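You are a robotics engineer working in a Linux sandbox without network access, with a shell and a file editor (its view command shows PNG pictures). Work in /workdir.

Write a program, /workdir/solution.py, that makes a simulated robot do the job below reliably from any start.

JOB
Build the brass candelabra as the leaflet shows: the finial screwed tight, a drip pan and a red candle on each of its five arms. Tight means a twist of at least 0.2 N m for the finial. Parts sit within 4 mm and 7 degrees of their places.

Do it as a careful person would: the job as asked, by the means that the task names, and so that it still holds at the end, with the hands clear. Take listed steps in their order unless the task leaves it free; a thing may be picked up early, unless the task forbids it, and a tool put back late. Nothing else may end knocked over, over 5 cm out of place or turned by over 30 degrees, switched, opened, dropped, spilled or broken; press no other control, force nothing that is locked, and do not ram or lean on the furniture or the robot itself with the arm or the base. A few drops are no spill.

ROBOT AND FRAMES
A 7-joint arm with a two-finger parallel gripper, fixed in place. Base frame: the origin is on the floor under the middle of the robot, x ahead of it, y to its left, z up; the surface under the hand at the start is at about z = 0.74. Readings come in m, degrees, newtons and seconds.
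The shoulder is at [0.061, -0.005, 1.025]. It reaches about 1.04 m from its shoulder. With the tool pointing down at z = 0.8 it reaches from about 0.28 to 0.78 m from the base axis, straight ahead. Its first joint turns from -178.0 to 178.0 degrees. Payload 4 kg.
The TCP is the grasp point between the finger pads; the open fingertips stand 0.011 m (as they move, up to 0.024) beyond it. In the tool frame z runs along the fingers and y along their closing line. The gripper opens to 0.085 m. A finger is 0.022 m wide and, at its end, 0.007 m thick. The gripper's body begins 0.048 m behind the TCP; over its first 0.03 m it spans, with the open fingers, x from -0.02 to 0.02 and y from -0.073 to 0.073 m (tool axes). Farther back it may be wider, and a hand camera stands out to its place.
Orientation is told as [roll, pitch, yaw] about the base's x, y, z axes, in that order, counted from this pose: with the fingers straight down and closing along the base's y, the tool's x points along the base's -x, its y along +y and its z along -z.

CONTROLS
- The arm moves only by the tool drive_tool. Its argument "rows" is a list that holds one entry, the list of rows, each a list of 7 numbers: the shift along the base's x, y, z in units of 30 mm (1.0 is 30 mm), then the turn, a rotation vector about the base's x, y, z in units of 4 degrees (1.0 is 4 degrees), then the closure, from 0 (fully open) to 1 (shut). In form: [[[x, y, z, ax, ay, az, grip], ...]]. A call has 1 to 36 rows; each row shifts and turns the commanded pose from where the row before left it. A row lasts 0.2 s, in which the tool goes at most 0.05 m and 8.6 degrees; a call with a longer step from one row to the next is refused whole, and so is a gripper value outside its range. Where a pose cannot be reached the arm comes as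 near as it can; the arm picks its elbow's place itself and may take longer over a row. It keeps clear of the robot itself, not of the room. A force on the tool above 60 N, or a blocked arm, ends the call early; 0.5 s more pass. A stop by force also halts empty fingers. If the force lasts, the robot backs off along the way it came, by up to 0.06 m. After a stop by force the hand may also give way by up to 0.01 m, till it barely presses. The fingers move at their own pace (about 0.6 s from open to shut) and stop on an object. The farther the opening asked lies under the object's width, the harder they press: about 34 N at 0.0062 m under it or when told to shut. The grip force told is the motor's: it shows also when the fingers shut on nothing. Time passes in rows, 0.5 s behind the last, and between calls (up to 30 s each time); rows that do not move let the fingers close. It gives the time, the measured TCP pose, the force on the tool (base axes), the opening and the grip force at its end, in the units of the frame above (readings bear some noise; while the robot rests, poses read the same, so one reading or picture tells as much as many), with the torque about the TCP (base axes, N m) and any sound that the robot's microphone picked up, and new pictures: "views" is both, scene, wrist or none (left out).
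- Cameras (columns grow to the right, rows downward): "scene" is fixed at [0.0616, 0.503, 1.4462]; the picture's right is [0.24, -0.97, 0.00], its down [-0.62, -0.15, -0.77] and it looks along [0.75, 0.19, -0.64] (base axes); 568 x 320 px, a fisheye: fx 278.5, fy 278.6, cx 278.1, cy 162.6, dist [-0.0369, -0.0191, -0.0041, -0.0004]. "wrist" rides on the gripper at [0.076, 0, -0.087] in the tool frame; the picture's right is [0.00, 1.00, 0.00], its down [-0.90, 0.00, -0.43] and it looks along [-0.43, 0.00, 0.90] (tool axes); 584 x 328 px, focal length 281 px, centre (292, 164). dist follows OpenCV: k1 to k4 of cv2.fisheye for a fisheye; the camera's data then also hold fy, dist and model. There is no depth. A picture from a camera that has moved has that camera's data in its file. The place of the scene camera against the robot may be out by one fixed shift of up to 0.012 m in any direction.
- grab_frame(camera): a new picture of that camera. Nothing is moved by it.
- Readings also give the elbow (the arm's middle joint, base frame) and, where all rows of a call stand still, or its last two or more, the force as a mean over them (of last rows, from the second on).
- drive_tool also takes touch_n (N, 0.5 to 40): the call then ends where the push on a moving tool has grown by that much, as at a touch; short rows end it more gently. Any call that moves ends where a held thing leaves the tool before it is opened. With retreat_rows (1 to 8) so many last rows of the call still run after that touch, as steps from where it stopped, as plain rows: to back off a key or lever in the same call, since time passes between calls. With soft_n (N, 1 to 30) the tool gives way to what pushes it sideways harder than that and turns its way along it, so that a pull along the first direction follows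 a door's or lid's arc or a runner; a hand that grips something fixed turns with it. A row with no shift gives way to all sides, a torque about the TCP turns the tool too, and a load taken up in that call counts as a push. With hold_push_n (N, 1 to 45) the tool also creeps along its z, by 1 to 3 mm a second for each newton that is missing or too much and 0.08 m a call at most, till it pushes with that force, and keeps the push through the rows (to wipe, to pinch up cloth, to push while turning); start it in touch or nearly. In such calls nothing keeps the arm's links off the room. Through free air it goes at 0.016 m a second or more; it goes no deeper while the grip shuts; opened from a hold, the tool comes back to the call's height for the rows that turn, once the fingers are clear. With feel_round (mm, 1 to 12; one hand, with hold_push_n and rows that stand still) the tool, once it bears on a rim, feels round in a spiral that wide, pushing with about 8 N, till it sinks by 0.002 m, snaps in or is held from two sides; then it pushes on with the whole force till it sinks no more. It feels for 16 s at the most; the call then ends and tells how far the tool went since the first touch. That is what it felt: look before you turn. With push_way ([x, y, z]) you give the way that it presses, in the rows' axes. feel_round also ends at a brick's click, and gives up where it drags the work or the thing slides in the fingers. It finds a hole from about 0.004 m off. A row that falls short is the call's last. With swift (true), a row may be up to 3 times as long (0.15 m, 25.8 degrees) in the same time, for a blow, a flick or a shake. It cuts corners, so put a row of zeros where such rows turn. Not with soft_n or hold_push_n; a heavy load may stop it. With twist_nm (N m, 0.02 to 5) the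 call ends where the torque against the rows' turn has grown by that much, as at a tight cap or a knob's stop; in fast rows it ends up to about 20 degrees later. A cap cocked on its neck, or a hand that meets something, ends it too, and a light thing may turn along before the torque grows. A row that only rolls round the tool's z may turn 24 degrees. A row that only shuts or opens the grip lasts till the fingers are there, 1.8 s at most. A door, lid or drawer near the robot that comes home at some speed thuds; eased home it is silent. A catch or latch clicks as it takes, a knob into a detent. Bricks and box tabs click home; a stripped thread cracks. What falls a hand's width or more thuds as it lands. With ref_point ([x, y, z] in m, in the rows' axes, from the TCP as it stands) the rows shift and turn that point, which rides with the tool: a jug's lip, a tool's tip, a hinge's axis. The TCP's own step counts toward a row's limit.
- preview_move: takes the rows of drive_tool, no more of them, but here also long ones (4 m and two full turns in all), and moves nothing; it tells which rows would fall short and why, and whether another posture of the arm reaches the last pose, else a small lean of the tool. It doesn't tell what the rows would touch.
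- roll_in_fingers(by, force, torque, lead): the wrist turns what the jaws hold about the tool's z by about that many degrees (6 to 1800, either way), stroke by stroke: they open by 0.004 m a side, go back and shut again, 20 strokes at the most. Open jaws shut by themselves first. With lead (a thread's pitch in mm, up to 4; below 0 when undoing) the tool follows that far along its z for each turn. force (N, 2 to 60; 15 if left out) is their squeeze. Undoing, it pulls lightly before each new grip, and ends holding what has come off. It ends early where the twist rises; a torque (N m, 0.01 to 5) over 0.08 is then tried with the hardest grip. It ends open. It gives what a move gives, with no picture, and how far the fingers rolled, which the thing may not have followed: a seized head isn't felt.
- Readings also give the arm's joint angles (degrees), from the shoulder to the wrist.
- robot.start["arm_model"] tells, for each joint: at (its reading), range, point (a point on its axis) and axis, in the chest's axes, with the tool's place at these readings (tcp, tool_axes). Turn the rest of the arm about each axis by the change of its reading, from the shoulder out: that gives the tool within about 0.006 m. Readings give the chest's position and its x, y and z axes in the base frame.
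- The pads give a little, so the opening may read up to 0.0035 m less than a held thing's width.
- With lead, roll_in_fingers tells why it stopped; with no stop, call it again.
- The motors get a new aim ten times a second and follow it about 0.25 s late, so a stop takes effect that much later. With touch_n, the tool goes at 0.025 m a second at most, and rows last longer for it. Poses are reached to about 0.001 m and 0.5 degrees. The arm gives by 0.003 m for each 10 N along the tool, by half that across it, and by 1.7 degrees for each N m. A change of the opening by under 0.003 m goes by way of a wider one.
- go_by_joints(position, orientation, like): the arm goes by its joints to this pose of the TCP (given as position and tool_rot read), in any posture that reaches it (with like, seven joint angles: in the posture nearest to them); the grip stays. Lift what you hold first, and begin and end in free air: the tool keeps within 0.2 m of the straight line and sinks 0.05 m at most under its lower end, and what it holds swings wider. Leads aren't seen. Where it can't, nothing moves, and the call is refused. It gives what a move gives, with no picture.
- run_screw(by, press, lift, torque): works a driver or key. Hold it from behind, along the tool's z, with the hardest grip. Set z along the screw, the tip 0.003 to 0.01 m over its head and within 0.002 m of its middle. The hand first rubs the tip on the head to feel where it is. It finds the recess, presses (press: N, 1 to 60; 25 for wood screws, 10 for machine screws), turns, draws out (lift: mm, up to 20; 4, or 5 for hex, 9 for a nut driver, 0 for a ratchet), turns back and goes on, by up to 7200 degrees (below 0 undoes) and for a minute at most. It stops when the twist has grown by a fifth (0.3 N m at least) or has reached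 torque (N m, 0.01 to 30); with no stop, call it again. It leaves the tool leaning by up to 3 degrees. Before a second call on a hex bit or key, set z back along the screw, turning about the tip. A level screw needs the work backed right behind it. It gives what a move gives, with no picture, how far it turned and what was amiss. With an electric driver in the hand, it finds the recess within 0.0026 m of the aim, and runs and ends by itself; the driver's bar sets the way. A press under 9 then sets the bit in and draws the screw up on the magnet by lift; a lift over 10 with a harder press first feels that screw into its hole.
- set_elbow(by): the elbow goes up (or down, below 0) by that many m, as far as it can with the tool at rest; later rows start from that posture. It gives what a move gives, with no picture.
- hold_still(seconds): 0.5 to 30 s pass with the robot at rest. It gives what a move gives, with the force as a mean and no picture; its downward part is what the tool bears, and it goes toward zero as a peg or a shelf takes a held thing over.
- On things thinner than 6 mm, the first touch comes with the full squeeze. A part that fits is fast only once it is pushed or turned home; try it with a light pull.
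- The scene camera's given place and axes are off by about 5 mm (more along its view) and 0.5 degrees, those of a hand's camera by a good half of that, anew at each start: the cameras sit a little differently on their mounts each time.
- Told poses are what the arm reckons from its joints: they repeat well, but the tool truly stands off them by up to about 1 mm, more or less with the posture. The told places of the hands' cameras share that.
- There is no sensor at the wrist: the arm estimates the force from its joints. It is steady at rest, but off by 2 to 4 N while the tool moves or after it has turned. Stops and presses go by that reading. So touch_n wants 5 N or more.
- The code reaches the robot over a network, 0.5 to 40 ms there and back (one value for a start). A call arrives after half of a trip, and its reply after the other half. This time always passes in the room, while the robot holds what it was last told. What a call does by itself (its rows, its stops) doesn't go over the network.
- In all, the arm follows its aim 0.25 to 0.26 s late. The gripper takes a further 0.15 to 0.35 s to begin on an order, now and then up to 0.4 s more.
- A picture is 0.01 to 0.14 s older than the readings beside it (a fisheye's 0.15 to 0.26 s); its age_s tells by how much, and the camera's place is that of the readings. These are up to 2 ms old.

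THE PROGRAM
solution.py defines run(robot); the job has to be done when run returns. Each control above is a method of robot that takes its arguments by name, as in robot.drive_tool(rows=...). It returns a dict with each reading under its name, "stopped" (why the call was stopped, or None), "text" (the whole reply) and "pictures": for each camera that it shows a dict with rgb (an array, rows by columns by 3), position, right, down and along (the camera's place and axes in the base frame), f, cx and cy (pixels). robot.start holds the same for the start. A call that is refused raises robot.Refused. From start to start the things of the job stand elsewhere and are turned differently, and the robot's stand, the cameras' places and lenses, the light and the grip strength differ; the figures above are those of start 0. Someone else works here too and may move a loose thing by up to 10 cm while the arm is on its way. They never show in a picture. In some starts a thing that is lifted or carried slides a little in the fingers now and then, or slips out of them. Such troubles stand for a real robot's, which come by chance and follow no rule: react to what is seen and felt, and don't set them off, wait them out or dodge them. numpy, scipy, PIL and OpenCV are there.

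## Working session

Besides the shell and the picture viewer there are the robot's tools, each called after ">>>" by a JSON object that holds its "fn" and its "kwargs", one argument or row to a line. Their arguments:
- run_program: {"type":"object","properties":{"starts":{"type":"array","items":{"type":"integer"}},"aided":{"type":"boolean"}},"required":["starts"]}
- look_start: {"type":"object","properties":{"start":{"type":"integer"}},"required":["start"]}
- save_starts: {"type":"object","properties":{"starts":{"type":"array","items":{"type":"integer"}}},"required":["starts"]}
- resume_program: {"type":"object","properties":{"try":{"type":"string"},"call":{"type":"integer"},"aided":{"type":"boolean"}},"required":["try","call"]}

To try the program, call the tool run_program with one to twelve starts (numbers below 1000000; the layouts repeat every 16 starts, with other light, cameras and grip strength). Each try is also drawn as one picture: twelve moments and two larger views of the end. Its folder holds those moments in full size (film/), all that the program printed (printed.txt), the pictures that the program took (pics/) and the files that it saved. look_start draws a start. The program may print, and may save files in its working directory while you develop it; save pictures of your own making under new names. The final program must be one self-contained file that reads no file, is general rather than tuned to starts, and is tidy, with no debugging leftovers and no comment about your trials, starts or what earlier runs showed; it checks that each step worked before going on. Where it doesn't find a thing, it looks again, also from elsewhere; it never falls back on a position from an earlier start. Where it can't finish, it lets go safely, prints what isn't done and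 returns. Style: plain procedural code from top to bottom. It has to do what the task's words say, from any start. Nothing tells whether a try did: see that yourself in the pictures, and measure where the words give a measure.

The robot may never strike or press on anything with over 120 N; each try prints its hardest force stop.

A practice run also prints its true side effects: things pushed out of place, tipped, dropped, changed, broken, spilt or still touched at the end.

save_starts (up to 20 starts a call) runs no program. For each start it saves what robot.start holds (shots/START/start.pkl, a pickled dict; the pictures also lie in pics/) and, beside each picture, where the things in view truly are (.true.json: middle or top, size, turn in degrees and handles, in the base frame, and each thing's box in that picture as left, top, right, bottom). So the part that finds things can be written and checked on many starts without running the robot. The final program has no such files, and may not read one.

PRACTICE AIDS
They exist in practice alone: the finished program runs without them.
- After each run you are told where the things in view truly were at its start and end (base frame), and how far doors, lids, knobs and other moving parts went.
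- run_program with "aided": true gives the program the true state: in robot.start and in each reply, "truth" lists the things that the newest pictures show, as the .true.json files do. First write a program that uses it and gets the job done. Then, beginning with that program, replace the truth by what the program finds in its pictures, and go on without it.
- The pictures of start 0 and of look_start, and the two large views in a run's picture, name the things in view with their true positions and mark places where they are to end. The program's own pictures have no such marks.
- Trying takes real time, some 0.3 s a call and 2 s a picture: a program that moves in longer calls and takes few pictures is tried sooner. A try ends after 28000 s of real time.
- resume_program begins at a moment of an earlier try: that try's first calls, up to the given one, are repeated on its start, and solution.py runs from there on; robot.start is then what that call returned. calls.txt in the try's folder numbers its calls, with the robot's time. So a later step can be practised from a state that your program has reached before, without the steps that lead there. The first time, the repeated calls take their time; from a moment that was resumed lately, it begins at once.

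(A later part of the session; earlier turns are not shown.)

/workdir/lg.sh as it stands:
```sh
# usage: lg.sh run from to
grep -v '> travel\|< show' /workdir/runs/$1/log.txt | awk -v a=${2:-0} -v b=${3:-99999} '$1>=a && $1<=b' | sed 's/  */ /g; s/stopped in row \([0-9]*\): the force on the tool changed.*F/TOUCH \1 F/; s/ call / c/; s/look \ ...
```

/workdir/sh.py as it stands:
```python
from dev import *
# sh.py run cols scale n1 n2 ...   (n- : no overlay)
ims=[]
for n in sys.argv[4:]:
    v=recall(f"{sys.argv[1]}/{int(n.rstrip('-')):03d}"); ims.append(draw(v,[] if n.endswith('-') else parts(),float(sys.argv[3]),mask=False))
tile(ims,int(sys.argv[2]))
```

>>> {"fn": "run_program", "kwargs": {
  "starts": [1,2,3,4,5,6,7,8,9,10,12,13],
  "aided": true
}}

```text
start 1: the program ran to its end; ended at 975 s after 486 calls; force stops 0; side effects: none; picture: runs/013_start1/film.png
truly, at the start (base frame, m): candelabra foot middle [0.325, 0.555, 0.837], turned -36.0 degrees; thick baluster middle [0.205, 0.505, 0.767], turned -56.0 degrees; five socket hub middle [0.141, 0.447, 0.751], turned -17.0 degrees; hub cover middle [0.221, 0.359, 0.745], turned -77.0 degrees; slim baluster middle [0.283, 0.435, 0.762], turned -72.0 degrees; candelabra arm middle [0.063, 0.811, 0.791], turned 47.0 degrees; drip pan middle [0.351, 0.395, 0.745], turned -30.0 degrees; dinner candle middle [0.493, 0.451, 0.803], turned -42.0 degrees; candelabra arm middle [0.097, 0.779, 0.791], turned 47.0 degrees; drip pan middle [0.485, 0.34, 0.745], turned -34.0 degrees; dinner candle middle [0.528, 0.42, 0.803], turned -42.0 degrees; candelabra arm middle [0.132, 0.747, 0.791], turned 47.0 degrees; drip pan middle [0.561, 0.245, 0.745], turned -51.0 degrees; dinner candle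 middle [0.563, 0.389, 0.803], turned -42.0 degrees; candelabra arm middle [0.167, 0.716, 0.791], turned 47.0 degrees; drip pan middle [0.316, 0.304, 0.745], turned -65.0 degrees
truly, at the end (base frame, m): candelabra foot middle [0.325, 0.555, 0.837], turned -36.0 degrees; thick baluster middle [0.325, 0.555, 0.803], turned -5.0 degrees; five socket hub middle [0.325, 0.554, 0.842], turned -47.0 degrees; hub cover middle [0.326, 0.555, 0.87], turned -44.0 degrees; slim baluster middle [0.326, 0.555, 0.898], turned -3.0 degrees; candelabra arm middle [0.249, 0.569, 0.847], turned 169.0 degrees; drip pan middle [0.311, 0.677, 0.864], turned -74.0 degrees; dinner candle middle [0.311, 0.676, 0.92], turned 52.0 degrees; candelabra arm middle [0.378, 0.497, 0.847], turned -47.0 degrees; drip pan middle [0.204, 0.577, 0.864], turned -7.0 degrees; dinner candle middle [0.437, 0.606, 0.92], turned 34.0 degrees; candelabra arm middle [0.395, 0.587, 0.847], turned 25.0 degrees; drip pan middle [0.264, 0.447, 0.864], turned -30.0 degrees; dinner candle middle [0.204, 0.579, 0.92], turned 46.0 degrees; candelabra arm middle [0.286, 0.486, 0.847], turned -120.0 degrees; drip pan middle [0.437, 0.606, 0.864], turned -136.0 degrees
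mounted 21 tight True time 975.3

start 2: the program ran to its end; ended at 637 s after 358 calls; force stops 0; side effects: cb arm is still touched; picture: runs/013_start2/film.png
truly, at the start (base frame, m): candelabra foot middle [0.343, 0.552, 0.837], turned -40.0 degrees; thick baluster middle [0.189, 0.527, 0.767], turned -12.0 degrees; five socket hub middle [0.112, 0.46, 0.751], turned -45.0 degrees; hub cover middle [0.252, 0.369, 0.745], turned -30.0 degrees; slim baluster middle [0.247, 0.461, 0.762], turned -75.0 degrees; candelabra arm middle [0.048, 0.808, 0.791], turned 45.0 degrees; drip pan middle [0.419, 0.383, 0.745], turned -37.0 degrees; dinner candle middle [0.487, 0.461, 0.803], turned -45.0 degrees; candelabra arm middle [0.081, 0.775, 0.791], turned 45.0 degrees; drip pan middle [0.497, 0.343, 0.745], turned -53.0 degrees; dinner candle middle [0.52, 0.428, 0.803], turned -45.0 degrees; candelabra arm middle [0.114, 0.742, 0.791], turned 45.0 degrees; drip pan middle [0.563, 0.266, 0.745], turned -21.0 degrees; dinner candle middle [0.554, 0.395, 0.803], turned -45.0 degrees; candelabra arm middle [0.148, 0.708, 0.791], turned 45.0 degrees; drip pan middle [0.341, 0.234, 0.745], turned -73.0 degrees
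truly, at the end (base frame, m): candelabra foot middle [0.343, 0.552, 0.837], turned -40.0 degrees; thick baluster middle [0.343, 0.552, 0.803], turned -97.0 degrees; five socket hub middle [0.343, 0.552, 0.843], turned -104.0 degrees; hub cover middle [0.343, 0.552, 0.872], turned 41.0 degrees; slim baluster middle [0.343, 0.552, 0.901], turned -40.0 degrees; candelabra arm middle [0.265, 0.546, 0.845], turned -176.0 degrees; drip pan middle [0.419, 0.383, 0.745], turned -37.0 degrees; dinner candle middle [0.487, 0.461, 0.803], turned -45.0 degrees; candelabra arm middle [0.408, 0.511, 0.845], turned -32.0 degrees; drip pan middle [0.497, 0.343, 0.745], turned -53.0 degrees; dinner candle middle [0.52, 0.428, 0.803], turned -45.0 degrees; drip pan middle [0.563, 0.266, 0.745], turned -21.0 degrees; dinner candle middle [0.554, 0.395, 0.803], turned -45.0 degrees; candelabra arm middle [0.324, 0.477, 0.841], turned -104.0 degrees; drip pan middle [0.341, 0.234, 0.745], turned -73.0 degrees; dinner candle middle [0.587, 0.361, 0.803], turned -45.0 degrees
Trouble: the fingers met something on their way to the arm
Trouble: the fingers met something on their way to the finial
Trouble: the fingers met something on their way to the finial
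Trouble: the fingers met something on their way to the finial
Trouble: the fingers met something on their way to the finial
mounted 10 tight False time 637.3

start 3: the program ran to its end; ended at 475 s after 277 calls; force stops 0; side effects: cb arm is still touched; picture: runs/013_start3/film.png
truly, at the start (base frame, m): candelabra foot middle [0.327, 0.544, 0.837], turned -53.0 degrees; thick baluster middle [0.193, 0.575, 0.767], turned -47.0 degrees; five socket hub middle [0.127, 0.451, 0.751], turned -84.0 degrees; hub cover middle [0.227, 0.392, 0.745], turned -63.0 degrees; slim baluster middle [0.35, 0.365, 0.762], turned -27.0 degrees; candelabra arm middle [0.043, 0.793, 0.791], turned 44.0 degrees; drip pan middle [0.429, 0.376, 0.745], turned -48.0 degrees; dinner candle middle [0.487, 0.46, 0.803], turned -41.0 degrees; candelabra arm middle [0.076, 0.759, 0.791], turned 44.0 degrees; drip pan middle [0.49, 0.31, 0.745], turned -45.0 degrees; dinner candle middle [0.522, 0.429, 0.803], turned -41.0 degrees; candelabra arm middle [0.109, 0.726, 0.791], turned 44.0 degrees; drip pan middle [0.564, 0.24, 0.745], turned -32.0 degrees; dinner candle middle [0.558, 0.399, 0.803], turned -41.0 degrees; candelabra arm middle [0.142, 0.692, 0.791], turned 44.0 degrees; drip pan middle [0.36, 0.279, 0.745], turned -60.0 degrees
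truly, at the end (base frame, m): candelabra foot middle [0.326, 0.544, 0.837], turned -53.0 degrees; thick baluster middle [0.325, 0.544, 0.803], turned -121.0 degrees; five socket hub middle [0.325, 0.543, 0.842], turned -165.0 degrees; hub cover middle [0.227, 0.392, 0.745], turned -63.0 degrees; candelabra arm middle [0.043, 0.793, 0.791], turned 44.0 degrees; dinner candle middle [0.487, 0.46, 0.803], turned -41.0 degrees; candelabra arm middle [0.076, 0.759, 0.791], turned 44.0 degrees; drip pan middle [0.49, 0.31, 0.745], turned -45.0 degrees; dinner candle middle [0.522, 0.429, 0.803], turned -41.0 degrees; candelabra arm middle [0.109, 0.726, 0.791], turned 44.0 degrees; drip pan middle [0.564, 0.24, 0.745], turned -32.0 degrees; dinner candle middle [0.558, 0.399, 0.803], turned -41.0 degrees; candelabra arm middle [0.142, 0.692, 0.791], turned 44.0 degrees; dinner candle middle [0.593, 0.368, 0.803], turned -41.0 degrees; candelabra arm middle [0.363, 0.584, 0.927], turned 43.0 degrees; drip pan middle [0.457, 0.215, 0.745], turned -46.0 degrees
Trouble: the hub sticks on the rod
Trouble: an arm does not go into its socket
Trouble: an arm does not go into its socket
Trouble: an arm does not go into its socket
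Trouble: an arm does not go into its socket
mounted 3 tight False time 475.3

start 4: the program ran to its end; ended at 999 s after 510 calls; force stops 0; side effects: none; picture: runs/013_start4/film.png
truly, at the start (base frame, m): candelabra foot middle [0.321, 0.572, 0.837], turned -57.0 degrees; thick baluster middle [0.207, 0.508, 0.767], turned -47.0 degrees; five socket hub middle [0.152, 0.459, 0.751], turned -53.0 degrees; hub cover middle [0.225, 0.347, 0.745], turned -12.0 degrees; slim baluster middle [0.296, 0.372, 0.762], turned -40.0 degrees; candelabra arm middle [0.076, 0.812, 0.791], turned 50.0 degrees; drip pan middle [0.371, 0.412, 0.745], turned -47.0 degrees; dinner candle middle [0.497, 0.447, 0.803], turned -48.0 degrees; candelabra arm middle [0.112, 0.782, 0.791], turned 50.0 degrees; drip pan middle [0.481, 0.324, 0.745], turned -23.0 degrees; dinner candle middle [0.528, 0.411, 0.803], turned -48.0 degrees; candelabra arm middle [0.148, 0.751, 0.791], turned 50.0 degrees; drip pan middle [0.555, 0.219, 0.745], turned -38.0 degrees; dinner candle middle [0.559, 0.376, 0.803], turned -48.0 degrees; candelabra arm middle [0.183, 0.721, 0.791], turned 50.0 degrees; drip pan middle [0.352, 0.256, 0.745], turned -66.0 degrees
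truly, at the end (base frame, m): candelabra foot middle [0.321, 0.572, 0.837], turned -57.0 degrees; five socket hub middle [0.321, 0.571, 0.842], turned -106.0 degrees; hub cover middle [0.321, 0.572, 0.87], turned -112.0 degrees; slim baluster middle [0.321, 0.571, 0.898], turned -113.0 degrees; candelabra arm middle [0.243, 0.569, 0.846], turned -178.0 degrees; drip pan middle [0.418, 0.647, 0.864], turned -119.0 degrees; dinner candle middle [0.418, 0.647, 0.92], turned 37.0 degrees; candelabra arm middle [0.385, 0.528, 0.846], turned -34.0 degrees; drip pan middle [0.278, 0.687, 0.864], turned -47.0 degrees; dinner candle middle [0.279, 0.687, 0.92], turned 43.0 degrees; candelabra arm middle [0.382, 0.619, 0.847], turned 38.0 degrees; drip pan middle [0.286, 0.453, 0.864], turned -31.0 degrees; dinner candle middle [0.423, 0.503, 0.92], turned 29.0 degrees; candelabra arm middle [0.299, 0.497, 0.847], turned -106.0 degrees; drip pan middle [0.422, 0.503, 0.864], turned -85.0 degrees; dinner candle middle [0.198, 0.567, 0.92], turned 45.0 degrees
Trouble: things are no longer as they were round the slim
mounted 21 tight True time 999.4

start 5: the program ran to its end; ended at 964 s after 467 calls; force stops 0; side effects: none; picture: runs/013_start5/film.png
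truly, at the start (base frame, m): candelabra foot middle [0.323, 0.571, 0.837], turned -44.0 degrees; thick baluster middle [0.178, 0.535, 0.767], turned -52.0 degrees; five socket hub middle [0.122, 0.452, 0.751], turned -41.0 degrees; hub cover middle [0.219, 0.42, 0.745], turned -81.0 degrees; slim baluster middle [0.303, 0.443, 0.762], turned -63.0 degrees; candelabra arm middle [0.059, 0.815, 0.791], turned 45.0 degrees; drip pan middle [0.391, 0.457, 0.745], turned -66.0 degrees; dinner candle middle [0.521, 0.482, 0.803], turned -45.0 degrees; candelabra arm middle [0.092, 0.782, 0.791], turned 45.0 degrees; drip pan middle [0.441, 0.385, 0.745], turned -62.0 degrees; dinner candle middle [0.554, 0.449, 0.803], turned -45.0 degrees; candelabra arm middle [0.125, 0.748, 0.791], turned 45.0 degrees; drip pan middle [0.539, 0.193, 0.745], turned -12.0 degrees; dinner candle middle [0.587, 0.416, 0.803], turned -45.0 degrees; candelabra arm middle [0.158, 0.715, 0.791], turned 45.0 degrees; drip pan middle [0.331, 0.28, 0.745], turned -83.0 degrees
truly, at the end (base frame, m): candelabra foot middle [0.322, 0.571, 0.837], turned -44.0 degrees; five socket hub middle [0.322, 0.571, 0.842], turned -130.0 degrees; hub cover middle [0.322, 0.572, 0.87], turned -146.0 degrees; slim baluster middle [0.323, 0.571, 0.898], turned -94.0 degrees; candelabra arm middle [0.25, 0.601, 0.847], turned 157.0 degrees; drip pan middle [0.207, 0.619, 0.864], turned -125.0 degrees; candelabra arm middle [0.362, 0.505, 0.847], turned -58.0 degrees; drip pan middle [0.241, 0.477, 0.864], turned 155.0 degrees; dinner candle middle [0.208, 0.619, 0.92], turned 43.0 degrees; candelabra arm middle [0.271, 0.512, 0.847], turned -131.0 degrees; dinner candle middle [0.386, 0.466, 0.92],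 turned 27.0 degrees; drip pan middle [0.386, 0.465, 0.864], turned -71.0 degrees; dinner candle middle [0.241, 0.478, 0.92], turned -8.0 degrees; finial middle [0.322, 0.571, 0.941], turned 144.0 degrees; arm holder middle [0.119, 0.742, 0.77], turned -45.0 degrees; leaflet middle [0.534, 0.675, 0.873], turned -44.0 degrees
mounted 21 tight True time 964.2

start 6: the program ran to its end; ended at 623 s after 348 calls; force stops 0; side effects: none; picture: runs/013_start6/film.png
truly, at the start (base frame, m): candelabra foot middle [0.317, 0.559, 0.837], turned -39.0 degrees; thick baluster middle [0.164, 0.435, 0.767], turned -18.0 degrees; five socket hub middle [0.101, 0.51, 0.751], turned -40.0 degrees; hub cover middle [0.288, 0.327, 0.745], turned -40.0 degrees; slim baluster middle [0.279, 0.412, 0.762], turned -47.0 degrees; candelabra arm middle [0.093, 0.795, 0.791], turned 52.0 degrees; drip pan middle [0.428, 0.414, 0.745], turned -32.0 degrees; dinner candle middle [0.452, 0.508, 0.803], turned -44.0 degrees; candelabra arm middle [0.13, 0.766, 0.791], turned 52.0 degrees; drip pan middle [0.49, 0.31, 0.745], turned -32.0 degrees; dinner candle middle [0.486, 0.475, 0.803], turned -44.0 degrees; candelabra arm middle [0.167, 0.737, 0.791], turned 52.0 degrees; drip pan middle [0.559, 0.242, 0.745], turned -48.0 degrees; dinner candle middle [0.52, 0.442, 0.803], turned -44.0 degrees; candelabra arm middle [0.204, 0.708, 0.791], turned 52.0 degrees; drip pan middle [0.333, 0.234, 0.745], turned -18.0 degrees
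truly, at the end (base frame, m): candelabra foot middle [0.289, 0.512, 0.837], turned -40.0 degrees; thick baluster middle [0.288, 0.512, 0.803], turned -107.0 degrees; five socket hub middle [0.289, 0.512, 0.842], turned -22.0 degrees; hub cover middle [0.288, 0.327, 0.745], turned -40.0 degrees; slim baluster middle [0.088, 0.504, 0.762], turned -32.0 degrees; candelabra arm middle [0.214, 0.494, 0.845], turned -166.0 degrees; drip pan middle [0.445, 0.388, 0.745], turned 35.0 degrees; dinner candle middle [0.452, 0.508, 0.803], turned -44.0 degrees; candelabra arm middle [0.283, 0.435, 0.845], turned -94.0 degrees; drip pan middle [0.49, 0.31, 0.745], turned -32.0 degrees; dinner candle middle [0.486, 0.475, 0.803], turned -44.0 degrees; candelabra arm middle [0.361, 0.483, 0.845], turned -22.0 degrees; drip pan middle [0.559, 0.242, 0.745], turned -48.0 degrees; dinner candle middle [0.52, 0.442, 0.803], turned -44.0 degrees; candelabra arm middle [0.211, 0.69, 0.78], turned 41.0 degrees; drip pan middle [0.333, 0.234, 0.745], turned -18.0 degrees
Trouble: the hub sticks on the rod
Trouble: the arm slipped out of the fingers
Trouble: no loose arm is to be seen
Trouble: no loose arm is to be seen
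Trouble: no loose arm is to be seen
mounted 7 tight False time 623.5

start 7: the program ran to its end; ended at 381 s after 209 calls; force stops 0; side effects: cb foot is still touched; picture: runs/013_start7/film.png
truly, at the start (base frame, m): candelabra foot middle [0.304, 0.53, 0.837], turned -45.0 degrees; thick baluster middle [0.169, 0.568, 0.767], turned -43.0 degrees; five socket hub middle [0.121, 0.491, 0.751], turned -39.0 degrees; hub cover middle [0.18, 0.394, 0.745], turned -48.0 degrees; slim baluster middle [0.296, 0.345, 0.762], turned -55.0 degrees; candelabra arm middle [0.109, 0.815, 0.791], turned 48.0 degrees; drip pan middle [0.379, 0.42, 0.745], turned -70.0 degrees; dinner candle middle [0.508, 0.49, 0.803], turned -44.0 degrees; candelabra arm middle [0.144, 0.783, 0.791], turned 48.0 degrees; drip pan middle [0.476, 0.336, 0.745], turned -22.0 degrees; dinner candle middle [0.542, 0.457, 0.803], turned -44.0 degrees; candelabra arm middle [0.178, 0.752, 0.791], turned 48.0 degrees; drip pan middle [0.573, 0.252, 0.745], turned -9.0 degrees; dinner candle middle [0.576, 0.424, 0.803], turned -44.0 degrees; candelabra arm middle [0.213, 0.72, 0.791], turned 48.0 degrees; drip pan middle [0.321, 0.269, 0.745], turned -15.0 degrees
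truly, at the end (base frame, m): candelabra foot middle [0.313, 0.518, 0.837], turned -36.0 degrees; five socket hub middle [0.312, 0.518, 0.843], turned 128.0 degrees; hub cover middle [0.18, 0.394, 0.745], turned -48.0 degrees; slim baluster middle [0.296, 0.345, 0.762], turned -55.0 degrees; candelabra arm middle [0.387, 0.496, 0.843], turned -16.0 degrees; drip pan middle [0.11, 0.479, 0.745], turned -29.0 degrees; dinner candle middle [0.508, 0.49, 0.803], turned -44.0 degrees; drip pan middle [0.476, 0.336, 0.745], turned -22.0 degrees; dinner candle middle [0.542, 0.457, 0.803], turned -44.0 degrees; drip pan middle [0.573, 0.252, 0.745], turned -9.0 degrees; dinner candle middle [0.576, 0.424, 0.803], turned -44.0 degrees; candelabra arm middle [0.296, 0.601, 0.754], turned 5.0 degrees; drip pan middle [0.321, 0.269, 0.745], turned -15.0 degrees; dinner candle middle [0.609, 0.391, 0.803], turned -44.0 degrees; candelabra arm middle [0.315, 0.44, 0.842], turned -88.0 degrees; drip pan middle [0.422, 0.192, 0.745], turned -64.0 degrees
Trouble: the foot is not to be seen
Trouble: the foot is not to be seen
Trouble: the foot is not to be seen
Trouble: the way was blocked
mounted 5 tight False time 381.5

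start 8: the program ran to its end; ended at 1276 s after 641 calls; force stops 0; side effects: none; picture: runs/013_start8/film.png
truly, at the start (base frame, m): candelabra foot middle [0.326, 0.534, 0.837], turned -43.0 degrees; thick baluster middle [0.116, 0.539, 0.767], turned -63.0 degrees; five socket hub middle [0.207, 0.48, 0.751], turned -45.0 degrees; hub cover middle [0.154, 0.405, 0.745], turned -25.0 degrees; slim baluster middle [0.23, 0.377, 0.762], turned -37.0 degrees; candelabra arm middle [0.105, 0.798, 0.791], turned 43.0 degrees; drip pan middle [0.366, 0.374, 0.745], turned -53.0 degrees; dinner candle middle [0.534, 0.463, 0.803], turned -51.0 degrees; candelabra arm middle [0.137, 0.764, 0.791], turned 43.0 degrees; drip pan middle [0.472, 0.333, 0.745], turned -53.0 degrees; dinner candle middle [0.564, 0.426, 0.803], turned -51.0 degrees; candelabra arm middle [0.169, 0.729, 0.791], turned 43.0 degrees; drip pan middle [0.601, 0.247, 0.745], turned -69.0 degrees; dinner candle middle [0.593, 0.39, 0.803], turned -51.0 degrees; candelabra arm middle [0.201, 0.695, 0.791], turned 43.0 degrees; drip pan middle [0.333, 0.266, 0.745], turned -47.0 degrees
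truly, at the end (base frame, m): candelabra foot middle [0.326, 0.534, 0.837], turned -43.0 degrees; thick baluster middle [0.325, 0.534, 0.803], turned -152.0 degrees; five socket hub middle [0.325, 0.534, 0.842], turned -51.0 degrees; hub cover middle [0.326, 0.535, 0.87], turned -4.0 degrees; slim baluster middle [0.325, 0.535, 0.898], turned -81.0 degrees; candelabra arm middle [0.25, 0.554, 0.847], turned 165.0 degrees; dinner candle middle [0.318, 0.657, 0.92], turned 43.0 degrees; candelabra arm middle [0.375, 0.474, 0.847], turned -50.0 degrees; drip pan middle [0.439, 0.58, 0.864], turned -86.0 degrees; dinner candle middle [0.44, 0.58, 0.92], turned 34.0 degrees; candelabra arm middle [0.398, 0.563, 0.847], turned 21.0 degrees; drip pan middle [0.259, 0.43, 0.864], turned 42.0 degrees; dinner candle middle [0.206, 0.567, 0.92], turned 48.0 degrees; candelabra arm middle [0.283, 0.469, 0.847], turned -123.0 degrees; drip pan middle [0.206, 0.566, 0.864], turned -66.0 degrees; dinner candle middle [0.404, 0.439, 0.92], turned 27.0 degrees
Trouble: the fingers did not close on the hub as they should
Trouble: the fingers met something on their way to the arm
Trouble: the fingers met something on their way to the arm
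Trouble: the fingers met something on their way to the finial
Trouble: the pan slipped out of the fingers
mounted 21 tight True time 1276.3

start 9: the program crashed; ended at 424 s after 247 calls; force stops 0; side effects: none; picture: runs/013_start9/film.png
truly, at the start (base frame, m): candelabra foot middle [0.286, 0.506, 0.837], turned -45.0 degrees; thick baluster middle [0.115, 0.521, 0.767], turned -18.0 degrees; five socket hub middle [0.155, 0.429, 0.751], turned -36.0 degrees; hub cover middle [0.218, 0.38, 0.745], turned -51.0 degrees; slim baluster middle [0.293, 0.345, 0.762], turned -62.0 degrees; candelabra arm middle [0.109, 0.791, 0.791], turned 43.0 degrees; drip pan middle [0.39, 0.414, 0.745], turned -46.0 degrees; dinner candle middle [0.462, 0.512, 0.803], turned -41.0 degrees; candelabra arm middle [0.141, 0.757, 0.791], turned 43.0 degrees; drip pan middle [0.492, 0.32, 0.745], turned -31.0 degrees; dinner candle middle [0.498, 0.481, 0.803], turned -41.0 degrees; candelabra arm middle [0.173, 0.722, 0.791], turned 43.0 degrees; drip pan middle [0.591, 0.251, 0.745], turned -50.0 degrees; dinner candle middle [0.533, 0.45, 0.803], turned -41.0 degrees; candelabra arm middle [0.205, 0.688, 0.791], turned 43.0 degrees; drip pan middle [0.358, 0.266, 0.745], turned -34.0 degrees
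truly, at the end (base frame, m): candelabra foot middle [0.286, 0.506, 0.837], turned -45.0 degrees; five socket hub middle [0.285, 0.505, 0.842], turned -53.0 degrees; hub cover middle [0.084, 0.508, 0.745], turned -50.0 degrees; slim baluster middle [0.293, 0.345, 0.762], turned -62.0 degrees; candelabra arm middle [0.211, 0.528, 0.845], turned 163.0 degrees; drip pan middle [0.406, 0.346, 0.745], turned -43.0 degrees; dinner candle middle [0.462, 0.512, 0.803], turned -41.0 degrees; candelabra arm middle [0.332, 0.444, 0.845], turned -53.0 degrees; drip pan middle [0.492, 0.32, 0.745], turned -31.0 degrees; dinner candle middle [0.498, 0.481, 0.803], turned -41.0 degrees; candelabra arm middle [0.358, 0.531, 0.846], turned 19.0 degrees; drip pan middle [0.591, 0.251, 0.745], turned -50.0 degrees; dinner candle middle [0.533, 0.45, 0.803], turned -41.0 degrees; candelabra arm middle [0.241, 0.442, 0.845], turned -125.0 degrees; drip pan middle [0.358, 0.266, 0.745], turned -34.0 degrees; dinner candle middle [0.569, 0.419, 0.803], turned -41.0 degrees
Traceback (most recent call last):
  File "solution.py", line 1446, in run
    _run(robot); log('end; real', round(time.time() - D['t0']), 'cpu', round(time.process_time()))
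    ~~~~^^^^^^^
  File "solution.py", line 1365, in run
    mount_next(kind)
    ~~~~~~~~~~^^^^^^
  File "solution.py", line 1400, in g
    try: r = f(*a, **k)
             ~^^^^^^^^^
  File "solution.py", line 1346, in mount_next
    pick(next_part(kind))
    ~~~~^^^^^^^^^^^^^^^^^
  File "solution.py", line 1400, in g
    try: r = f(*a, **k)
             ~^^^^^^^^^
  File "solution.py", line 934, in pick
    travel(p + UP * 0.075, R, GRIPS[kind][0] + PLAY, False)
    ~~~~~~^^^^^^^^^^^^^^^^^^^^^^^^^^^^^^^^^^^^^^^^^^^^^^^^^
  File "solution.py", line 1400, in g
    try: r = f(*a, **k)
             ~^^^^^^^^^
  File "solution.py", line 723, in travel
    flip_wrist(flipped)
    ~~~~~~~~~~^^^^^^^^^
  File "solution.py", line 1400, in g
    try: r = f(*a, **k)
             ~^^^^^^^^^
  File "solution.py", line 769, in flip_wrist
    by_joints(spot, hand(48, 46 if flipped else 30), flipped)
    ~~~~~~~~~^^^^^^^^^^^^^^^^^^^^^^^^^^^^^^^^^^^^^^^^^^^^^^^^
  File "solution.py", line 749, in by_joints
    note(W["robot"].go_by_joints(position=p.tolist(), orientation=angles.tolist(), like=like.tolist()))
         ~~~~~~~~~~~~~~~~~~~~~~~^^^^^^^^^^^^^^^^^^^^^^^^^^^^^^^^^^^^^^^^^^^^^^^^^^^^^^^^^^^^^^^^^^^^^^
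Refused: it found no way there; nothing moved

start 10: the program ran to its end; ended at 1018 s after 501 calls; force stops 0; side effects: none; picture: runs/013_start10/film.png
truly, at the start (base frame, m): candelabra foot middle [0.337, 0.564, 0.837], turned -41.0 degrees; thick baluster middle [0.239, 0.482, 0.767], turned -16.0 degrees; five socket hub middle [0.163, 0.444, 0.751], turned -49.0 degrees; hub cover middle [0.245, 0.335, 0.745], turned -62.0 degrees; slim baluster middle [0.286, 0.425, 0.762], turned -39.0 degrees; candelabra arm middle [0.056, 0.804, 0.791], turned 41.0 degrees; drip pan middle [0.386, 0.426, 0.745], turned -26.0 degrees; dinner candle middle [0.513, 0.427, 0.803], turned -50.0 degrees; candelabra arm middle [0.086, 0.768, 0.791], turned 41.0 degrees; drip pan middle [0.453, 0.358, 0.745], turned -43.0 degrees; dinner candle middle [0.543, 0.391, 0.803], turned -50.0 degrees; candelabra arm middle [0.117, 0.732, 0.791], turned 41.0 degrees; drip pan middle [0.566, 0.238, 0.745], turned -43.0 degrees; dinner candle middle [0.574, 0.355, 0.803], turned -50.0 degrees; candelabra arm middle [0.147, 0.696, 0.791], turned 41.0 degrees; drip pan middle [0.353, 0.3, 0.745], turned -16.0 degrees
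truly, at the end (base frame, m): candelabra foot middle [0.337, 0.564, 0.837], turned -41.0 degrees; five socket hub middle [0.336, 0.564, 0.842], turned -93.0 degrees; hub cover middle [0.337, 0.564, 0.87], turned -161.0 degrees; slim baluster middle [0.336, 0.564, 0.898], turned 22.0 degrees; candelabra arm middle [0.261, 0.544, 0.847], turned -165.0 degrees; drip pan middle [0.413, 0.661, 0.864], turned -67.0 degrees; dinner candle middle [0.414, 0.66, 0.92], turned 39.0 degrees; candelabra arm middle [0.409, 0.536, 0.847], turned -21.0 degrees; drip pan middle [0.269, 0.667, 0.864], turned 18.0 degrees; dinner candle middle [0.268, 0.667, 0.92], turned 44.0 degrees; candelabra arm middle [0.385, 0.625, 0.847], turned 51.0 degrees; drip pan middle [0.328, 0.441, 0.864], turned 1.0 degrees; dinner candle middle [0.451, 0.52, 0.92], turned 28.0 degrees; candelabra arm middle [0.332, 0.486, 0.847], turned -93.0 degrees; drip pan middle [0.451, 0.52, 0.864], turned 101.0 degrees; dinner candle middle [0.217, 0.533, 0.92], turned 44.0 degrees
Trouble: things are no longer as they were round the finial
mounted 21 tight True time 1017.8

start 12: the program ran to its end; ended at 933 s after 461 calls; force stops 0; side effects: none; picture: runs/013_start12/film.png
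truly, at the start (base frame, m): candelabra foot middle [0.33, 0.555, 0.837], turned -37.0 degrees; thick baluster middle [0.139, 0.552, 0.767], turned -60.0 degrees; five socket hub middle [0.165, 0.435, 0.751], turned -15.0 degrees; hub cover middle [0.275, 0.333, 0.745], turned -60.0 degrees; slim baluster middle [0.346, 0.369, 0.762], turned -17.0 degrees; drip pan middle [0.45, 0.395, 0.745], turned -35.0 degrees; dinner candle middle [0.533, 0.463, 0.803], turned -48.0 degrees; drip pan middle [0.494, 0.323, 0.745], turned -51.0 degrees; dinner candle middle [0.565, 0.428, 0.803], turned -48.0 degrees; candelabra arm middle [0.134, 0.749, 0.791], turned 47.0 degrees; drip pan middle [0.595, 0.265, 0.745], turned -42.0 degrees; dinner candle middle [0.597, 0.394, 0.803], turned -48.0 degrees; candelabra arm middle [0.168, 0.717, 0.791], turned 47.0 degrees; drip pan middle [0.386, 0.302, 0.745], turned -24.0 degrees; dinner candle middle [0.628, 0.359, 0.803], turned -48.0 degrees; candelabra arm middle [0.203, 0.685, 0.791], turned 47.0 degrees
truly, at the end (base frame, m): candelabra foot middle [0.33, 0.555, 0.837], turned -37.0 degrees; thick baluster middle [0.33, 0.555, 0.803], turned -17.0 degrees; five socket hub middle [0.33, 0.555, 0.842], turned 3.0 degrees; hub cover middle [0.33, 0.555, 0.87], turned 41.0 degrees; slim baluster middle [0.33, 0.555, 0.898], turned -77.0 degrees; candelabra arm middle [0.27, 0.507, 0.847], turned -141.0 degrees; drip pan middle [0.361, 0.674, 0.864], turned -79.0 degrees; dinner candle middle [0.361, 0.674, 0.92], turned 44.0 degrees; candelabra arm middle [0.407, 0.56, 0.847], turned 3.0 degrees; drip pan middle [0.226, 0.623, 0.864], turned -52.0 degrees; dinner candle middle [0.453, 0.562, 0.92], turned 27.0 degrees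; candelabra arm middle [0.349, 0.631, 0.847], turned 75.0 degrees; drip pan middle [0.234, 0.477, 0.864], turned -9.0 degrees; dinner candle middle [0.226, 0.623, 0.92], turned 41.0 degrees; candelabra arm middle [0.358, 0.483, 0.847], turned -69.0 degrees; drip pan middle [0.453, 0.562, 0.864], turned -60.0 degrees
mounted 21 tight True time 933.0

start 13: the program ran to its end; ended at 1017 s after 506 calls; force stops 0; side effects: none; picture: runs/013_start13/film.png
truly, at the start (base frame, m): candelabra foot middle [0.331, 0.543, 0.837], turned -42.0 degrees; thick baluster middle [0.129, 0.521, 0.767], turned -37.0 degrees; five socket hub middle [0.168, 0.439, 0.751], turned -40.0 degrees; hub cover middle [0.249, 0.36, 0.745], turned -44.0 degrees; slim baluster middle [0.291, 0.403, 0.762], turned -20.0 degrees; drip pan middle [0.4, 0.407, 0.745], turned -31.0 degrees; dinner candle middle [0.524, 0.477, 0.803], turned -44.0 degrees; candelabra arm middle [0.087, 0.764, 0.791], turned 46.0 degrees; drip pan middle [0.503, 0.368, 0.745], turned -49.0 degrees; dinner candle middle [0.558, 0.444, 0.803], turned -44.0 degrees; candelabra arm middle [0.12, 0.731, 0.791], turned 46.0 degrees; drip pan middle [0.569, 0.251, 0.745], turned -20.0 degrees; dinner candle middle [0.591, 0.412, 0.803], turned -44.0 degrees; candelabra arm middle [0.154, 0.698, 0.791], turned 46.0 degrees; drip pan middle [0.391, 0.276, 0.745], turned -55.0 degrees; dinner candle middle [0.625, 0.379, 0.803], turned -44.0 degrees
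truly, at the end (base frame, m): candelabra foot middle [0.331, 0.543, 0.837], turned -42.0 degrees; thick baluster middle [0.331, 0.542, 0.803], turned -130.0 degrees; five socket hub middle [0.332, 0.542, 0.842], turned -62.0 degrees; hub cover middle [0.332, 0.542, 0.87], turned -4.0 degrees; slim baluster middle [0.332, 0.542, 0.898], turned -56.0 degrees; candelabra arm middle [0.262, 0.577, 0.847], turned 154.0 degrees; dinner candle middle [0.349, 0.665, 0.92], turned 37.0 degrees; candelabra arm middle [0.368, 0.473, 0.846], turned -62.0 degrees; drip pan middle [0.453, 0.562, 0.864], turned -61.0 degrees; dinner candle middle [0.453, 0.563, 0.92], turned 29.0 degrees; candelabra arm middle [0.408, 0.555, 0.847], turned 10.0 degrees; drip pan middle [0.39, 0.432, 0.864], turned -5.0 degrees; dinner candle middle [0.221, 0.597, 0.92], turned 42.0 degrees; candelabra arm middle [0.278, 0.486, 0.847], turned -134.0 degrees; drip pan middle [0.221, 0.596, 0.864], turned -61.0 degrees; dinner candle middle [0.39, 0.433, 0.92], turned 25.0 degrees
Trouble: the hub sticks on the rod
Trouble: the hub sticks on the rod
mounted 21 tight True time 1016.7
```

```bash
cd /workdir; for s in 1 2 3 4 5 6 7 8 9 10 12 13; do echo "== $s"; grep -n '!!\|heard\|GONE\|left the' runs/013_start$s/log.txt | grep -v 'mount_next' | sed 's/  */ /g' | cut -c1-150 | awk '!seen[substr($0,index($0," ")+1,6)]++'; tail -1 runs/013_start$s/log.txt; done
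```

```text
== 1
 975.3  end; real 2193 cpu 60
== 2
87: 190.8 !! close_on the fingers met something on their way to the arm w 0.0338
244: 502.4 !! close_on the fingers met something on their way to the finial w 0.041
271: 544.2 !! close_on the fingers met something on their way to the finial w 0.041
299: 593.4 !! close_on the fingers met something on their way to the finial w 0.041
326: 637.3 !! close_on the fingers met something on their way to the finial w 0.041
 637.3  end; real 1286 cpu 63
== 3
54: 111.3 !! stack the hub sticks on the rod w 0.062
123: 246.5 !! plug_in an arm does not go into its socket w 0.012
166: 311.6 !! plug_in an arm does not go into its socket w 0.012
211: 398.6 !! plug_in an arm does not go into its socket w 0.012
257: 475.3 !! plug_in an arm does not go into its socket w 0.012
 475.3  end; real 1041 cpu 48
== 4
203: 423.9 GONE [('finial', array([0.2, 0.4, 0.7]))]
 999.4  end; real 2230 cpu 59
== 5
 964.2  end; real 2174 cpu 59
== 6
60: 126.5 !! stack the hub sticks on the rod w 0.0621
164: 328.8 # 187 stopped in row 1: the held thing left the tool; the commanded pose is now the measured one F [-0.5, -0.1, 1.2] w 0.0
 623.5  end; real 1159 cpu 89
== 7
149: 311.1 !! find_rod the foot is not to be seen w 0.012
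157: 314.7 !! find_rod the foot is not to be seen w 0.012
165: 318.2 !! find_rod the foot is not to be seen w 0.012
193: 355.9 # 201 heard: thud, thud F [-0.4, 0.2, 17.3] w 0.0081
203: 381.5 !! regain the way was blocked w 0.0075
 381.5  end; real 816 cpu 42
== 8
58: 152.8 !! close_on the fingers did not close on the hub as they should w 0.0772
127: 288.4 !! close_on the fingers met something on their way to the arm w 0.034
223: 484.5 !! close_on the fingers met something on their way to the arm w 0.034
314: 669.0 !! close_on the fingers met something on their way to the finial w 0.0408
447:1071.7 # 501 heard: thud | stopped in row 7: the held thing left the tool; the commanded pose is now the measured one F [0.6, 2.0, -0.6] w 0.0
448:1071.7 !! travel the pan slipped out of the fingers w 0.0
449:1071.7 !! show the pan slipped out of the fingers w 0.0
450:1071.7 !! onto_cup the pan slipped out of the fingers w 0.0
1276.3  end; real 2647 cpu 107
== 9
 421.4      > travel [ 197.2  511.9 1084.9] h48/l46
== 10
71: 145.2 GONE [('finial', array([0.4, 0.5, 0.7]))]
1017.8  end; real 2270 cpu 72
== 12
 933.0  end; real 2134 cpu 57
== 13
54: 105.6 !! stack the hub sticks on the rod w 0.062
68: 115.8 !! stack the hub sticks on the rod w 0.062
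1016.7  end; real 2320 cpu 64
```

```bash
cd /workdir; echo == 2; sh lg.sh 013_start2 165 195; sh lg.sh 013_start2 480 505;  echo == 3; sh lg.sh 013_start3 85 250 | head -70
```

```text
== 2
 166.7 < settle miss [0.1 0.3 0.8] F [-0.1, -1.5, -1.6]
 168.0 < feel_to miss [-0.1 -0. -0.1] F [-0.5, -0.3, -0.3]
 168.0 < enter True miss [-0.1 -0. -6.1] F [-0.5, -0.3, -0.3]
 169.1 < feel_to miss [-0.1 -0.2 0.6] F [-0.7, 0.1, -1.2]
 181.4 pic016 c89 q [ 70 25 -2 106 -97 -21 80]
 181.4 < find_hub 0.47 off rod [-0.7 -0.8 91. ] err [-0.4 -0.6 -1.2] tilt 0.8/2 yaw -171.0/117.0
 181.4 > mount_next arm
 181.4 > clear_sweep
 181.4 > pick_arm arm
 188.0 pic017 c92 q [ 104 60 -13 56 -116 -60 83]
 188.0 < confirm 0.88 err [-0.1 -0.2 -0.6] tilt 3.8/4 yaw 44.5/45.0
 190.8 < feel_to miss [ 0.7 -1.2 -2.9] F [-0.2, 0.3, -0.7]
 190.8 !! close_on the fingers met something on their way to the arm w 0.0338
 190.8 !! pick_arm the fingers met something on their way to the arm w 0.0338
 190.8 !! mount_next the fingers met something on their way to the arm w 0.0338
 190.8 > mount_next arm
 190.8 > survey
 190.8 > flip_wrist False
 480.0 pic041 c257 q [ 38 17 -31 107 20 30 -18]
 480.0 < study_hold 0.60 err [-0.2 0.4 -0. ] tilt 0.0/0 yaw 34.8/-40.0 hold [-15.1 -0. 43. ] w 0.0252
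 480.0 < find_rod [342.7 552.2 739.8] 0.81 err [-0.3 0.2 -0.2] tilt 0.0/0 yaw -0.0/-40.0
 487.2 < settle miss [-0.4 0.2 -0.4] F [-0.6, -0.2, -2.6]
 488.5 < feel_to miss [0.4 0. 0.3] F [0.1, -0.2, -1.3]
 488.5 < enter True miss [ 0.4 0. -7.7] F [0.1, -0.2, -1.3]
 491.0 < feel_to miss [ 0.3 0.8 -0.1] F [-0.2, 0.6, -1.0]
 494.2 pic042 c268 q [ 45 28 -26 92 24 35 -19]
 494.2 < verify 0.61 [-0.1 0.6 0. ] err [-0.4 -0.2 -1.2] tilt 0.0/1 yaw 34.8/-41.0
 494.2 > mount_next finial
 494.2 > pick finial
 498.9 pic043 c271 q [ 48 42 -9 85 8 54 -66]
 498.9 < confirm 0.57 no truth
 501.3 # 273 TOUCH 2 F [-0.6, -0.3, 3.0] w 0.041
 502.4 # 274 TOUCH 2 F [0.6, -2.3, 4.8] w 0.041
 502.4 < feel_to miss [ 0.8 -0.7 23.1] F [0.6, -2.3, 4.8]
 502.4 !! close_on the fingers met something on their way to the finial w 0.041
 502.4 !! pick the fingers met something on their way to the finial w 0.041
 502.4 !! mount_next the fingers met something on their way to the finial w 0.041
 502.4 > mount_next finial
 502.4 > survey
== 3
 88.5 pic011 c42 q [ 29 59 -66 97 33 55 72]
 88.5 < confirm 0.66 err [ 0.2 -0.3 -0.1] tilt 0.0/0 yaw -12.0/-84.0
 91.4 < feel_to miss [ 0.9 0.1 -0.3] F [0.2, 0.2, -0.1]
 93.2 < close_on w 0.062 miss [ 0.5 -0. -0.1] F [0.9, -0.8, -0.3]
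 94.3 > stack hub
 99.5 pic012 c49 q [ 18 26 -49 102 15 38 16]
 99.5 < study_hold 0.90 err [-0.2 0.3 0.9] tilt 0.1/0 yaw -98.1/-170.0 hold [-5.6 -0.2 24.4] w 0.062
 99.5 < find_rod [326.6 543.8 739.9] 0.94 err [-0.4 -0.2 -0.1] tilt 0.0/0 yaw 0.0/-53.0
 107.8 < settle miss [-0.1 0.1 0.5] F [2.9, 5.3, -3.0]
 109.1 < feel_to miss [ 0.3 0.1 -0.5] F [-0.3, 1.1, -3.5]
 109.1 < enter True miss [ 0.3 0.1 -8.5] F [-0.3, 1.1, -3.5]
 110.2 # 57 TOUCH 1 F [-0.6, -1.8, -3.9] w 0.062
 111.3 # 58 TOUCH 1 F [0.4, -0.2, -2.9] w 0.062
 111.3 < feel_to miss [ 0.6 0.2 89.9] F [0.4, -0.2, -2.9]
 111.3 !! stack the hub sticks on the rod w 0.062
 111.3 !! mount_next the hub sticks on the rod w 0.062
 111.3 > mount_next hub
 111.3 > stack hub
 114.1 pic013 c61 q [ 18 26 -48 102 14 38 17]
 114.1 < study_hold 0.89 err [-0.7 0.1 0.7] tilt 0.2/1 yaw -97.9/-170.0 hold [-5.6 -0.2 24.4] w 0.062
 114.1 < find_rod [326.3 543.6 739.9] 0.92 err [-0.7 -0.4 -0.1] tilt 0.0/0 yaw 0.0/-53.0
 118.9 < settle miss [-0.1 0.2 -0.2] F [1.4, 1.4, -5.6]
 120.3 < feel_to miss [-0.5 0.2 0.1] F [-0.1, 0.4, -4.7]
 120.3 < enter True miss [-0.5 0.2 -7.9] F [-0.1, 0.4, -4.7]
 124.7 < feel_to miss [-0.6 -0.6 -0.2] F [-1.3, 0.8, -4.2]
 128.3 pic014 c69 q [ 33 35 -41 88 21 41 8]
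 128.3 < verify 0.48 [ 0. 0.1 -0. ] err [-0.6 -0.3 -0.1] tilt 0.0/0 yaw -98.0/-170.0
 128.3 > mount_next arm
 128.3 > clear_sweep
 128.3 < plan_arms 46 []
 128.3 > pick_arm arm
 128.3 > flip_wrist True
 150.3 pic015 c75 q [ 97 39 -6 101 -101 -41 60]
 150.3 < confirm 0.81 err [ 30.2 -34.9 2.2] tilt 3.9/4 yaw 44.5/44.0
 153.2 < feel_to miss [-0.5 0.2 0.1] F [-0.4, -0.3, 0.7]
 154.9 < close_on w 0.012 miss [0. 0.2 0.3] F [-0.9, 0.0, 1.9]
 157.7 > plug_in arm
 161.5 pic016 c83 q [ 91 18 -1 119 -93 -34 61]
 161.5 < study_hold 0.31 err [ 118. -132.9 170.3] tilt 1.1/4 yaw 45.5/44.0 hold [-17.4 1.2 20.6] w 0.012
 161.5 < find_rod [326.1 544. 739.9] 0.57 err [-0.9 -0. -0.1] tilt 0.0/0 yaw 0.0/-53.0
 161.5 < find_hub 0.91 off rod [-0.3 0.3 91. ] err [-1.2 0.3 -0.1] tilt 0.7/0 yaw -98.1/-170.0
 167.2 < settle miss [-0. -0.1 -0.3] F [0.4, -0.8, 0.7]
 169.6 # 87 TOUCH 3 F [-0.8, 1.1, -5.2] w 0.012
 172.4 < feel_to miss [1.5 1.4 2.2] F [4.3, 4.5, 2.0]
 178.0 < settle miss [-2.1 -1.4 -1.5] F [4.6, 3.9, 3.3]
 179.1 < feel_to miss [-0.5 0.2 2. ] F [0.5, 0.9, 2.2]
 185.9 # 95 the tool went since the first touch: [0.0068, 0.0063, -0.008] F [-1.7, -0.1, 0.9] w 0.012
 185.9 < enter True miss [ 6.4 6.4 -12. ] F [-1.7, -0.1, 0.9]
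 187.1 # 96 TOUCH 1 F [1.0, 1.5, 4.0] w 0.012
 187.1 < feel_to miss [6.4 4.6 7.2] F [1.0, 1.5, 4.0]
 192.7 pic017 c100 q [ 88 18 -3 119 -94 -32 62]
 192.7 < study_hold 0.29 err [ 119. -128.7 169.3] tilt 0.5/4 yaw 45.3/44.0 hold [-16.6 0.7 21.7] w 0.012
 192.7 < find_rod [326.2 544.1 739.9] 0.62 err [-0.8 0.1 -0.1] tilt 0.0/0 yaw 0.0/-53.0
 192.7 < find_hub 0.86 off rod [-1.1 -0.7 91. ] err [-0.9 0.4 -0.1] tilt 0.6/0 yaw -98.6/-171.0
 197.3 < settle miss [ 0.2 -0. -1.2] F [0.4, 2.3, -1.8]
 199.5 # 103 TOUCH 3 F [1.7, -1.8, -0.2] w 0.012
 200.6 # 104 TOUCH 1 F [0.8, 1.2, -0.2] w 0.012
 200.6 < feel_to miss [ 0.7 1.2 62.8] F [0.8, 1.2, -0.2]
 206.5 < settle miss [-1.6 -0.9 -1.2] F [4.0, 5.1, -0.3]
 207.6 < feel_to miss [-1. -0.2 3.2] F [0.4, 2.1, 5.5]
 217.5 # 111 the tool went since the first touch: [0.0043, 0.0048, -0.0079] | stopped in row 2: it sank and bears again, or is held from two sides; the commanded pose is 
 217.5 < enter True miss [ 3.3 4.6 -10.9] F [0.7, 0.7, 1.5]
 218.7 # 112 TOUCH 1 F [0.3, 1.7, 0.0] w 0.012
 218.7 < feel_to miss [3.2 4.6 7.9] F [0.3, 1.7, 0.0]
 224.3 pic018 c116 q [ 87 18 -4 119 -95 -32 64]
 224.3 < study_hold 0.37 err [ 118.5 -131.5 170.3] tilt 1.2/4 yaw 45.8/44.0 hold [-16. 1.3 22.3] w 0.012
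 224.3 < find_rod [325.8 543.8 739.9] 0.59 err [-1.2 0.8 -0.1] tilt 0.0/0 yaw 0.0/-53.0
 224.3 < find_hub 0.89 off rod [-0.9 -0.8 91. ] err [-1. 0.1 -0.1] tilt 0.8/0 yaw -99.1/-171.0
 232.3 < settle miss [-0.1 -0.2 0.2] F [0.1, -2.2, -3.3]
 234.5 # 122 TOUCH 3 F [1.5, 4.2, 0.0] w 0.012
```

```bash
cd /workdir; sed -n '88,98p' runs/013_start2/calls.txt | cut -c1-250; python sh.py 013_start2 2 1.6 43 43- ; cp v/t.png v/a.png; python sh.py 013_start3 2 1.6 15 16 16- 17-; cp v/t.png v/b.png
```

```text
88 180.6 s drive_tool
89 181.4 s drive_tool
90 185.8 s drive_tool
91 187.3 s drive_tool
92 188.0 s drive_tool
93 188.9 s drive_tool
94 190.8 s drive_tool
95 194.5 s drive_tool
96 195.2 s drive_tool
97 204.0 s go_by_joints
98 206.3 s drive_tool
```

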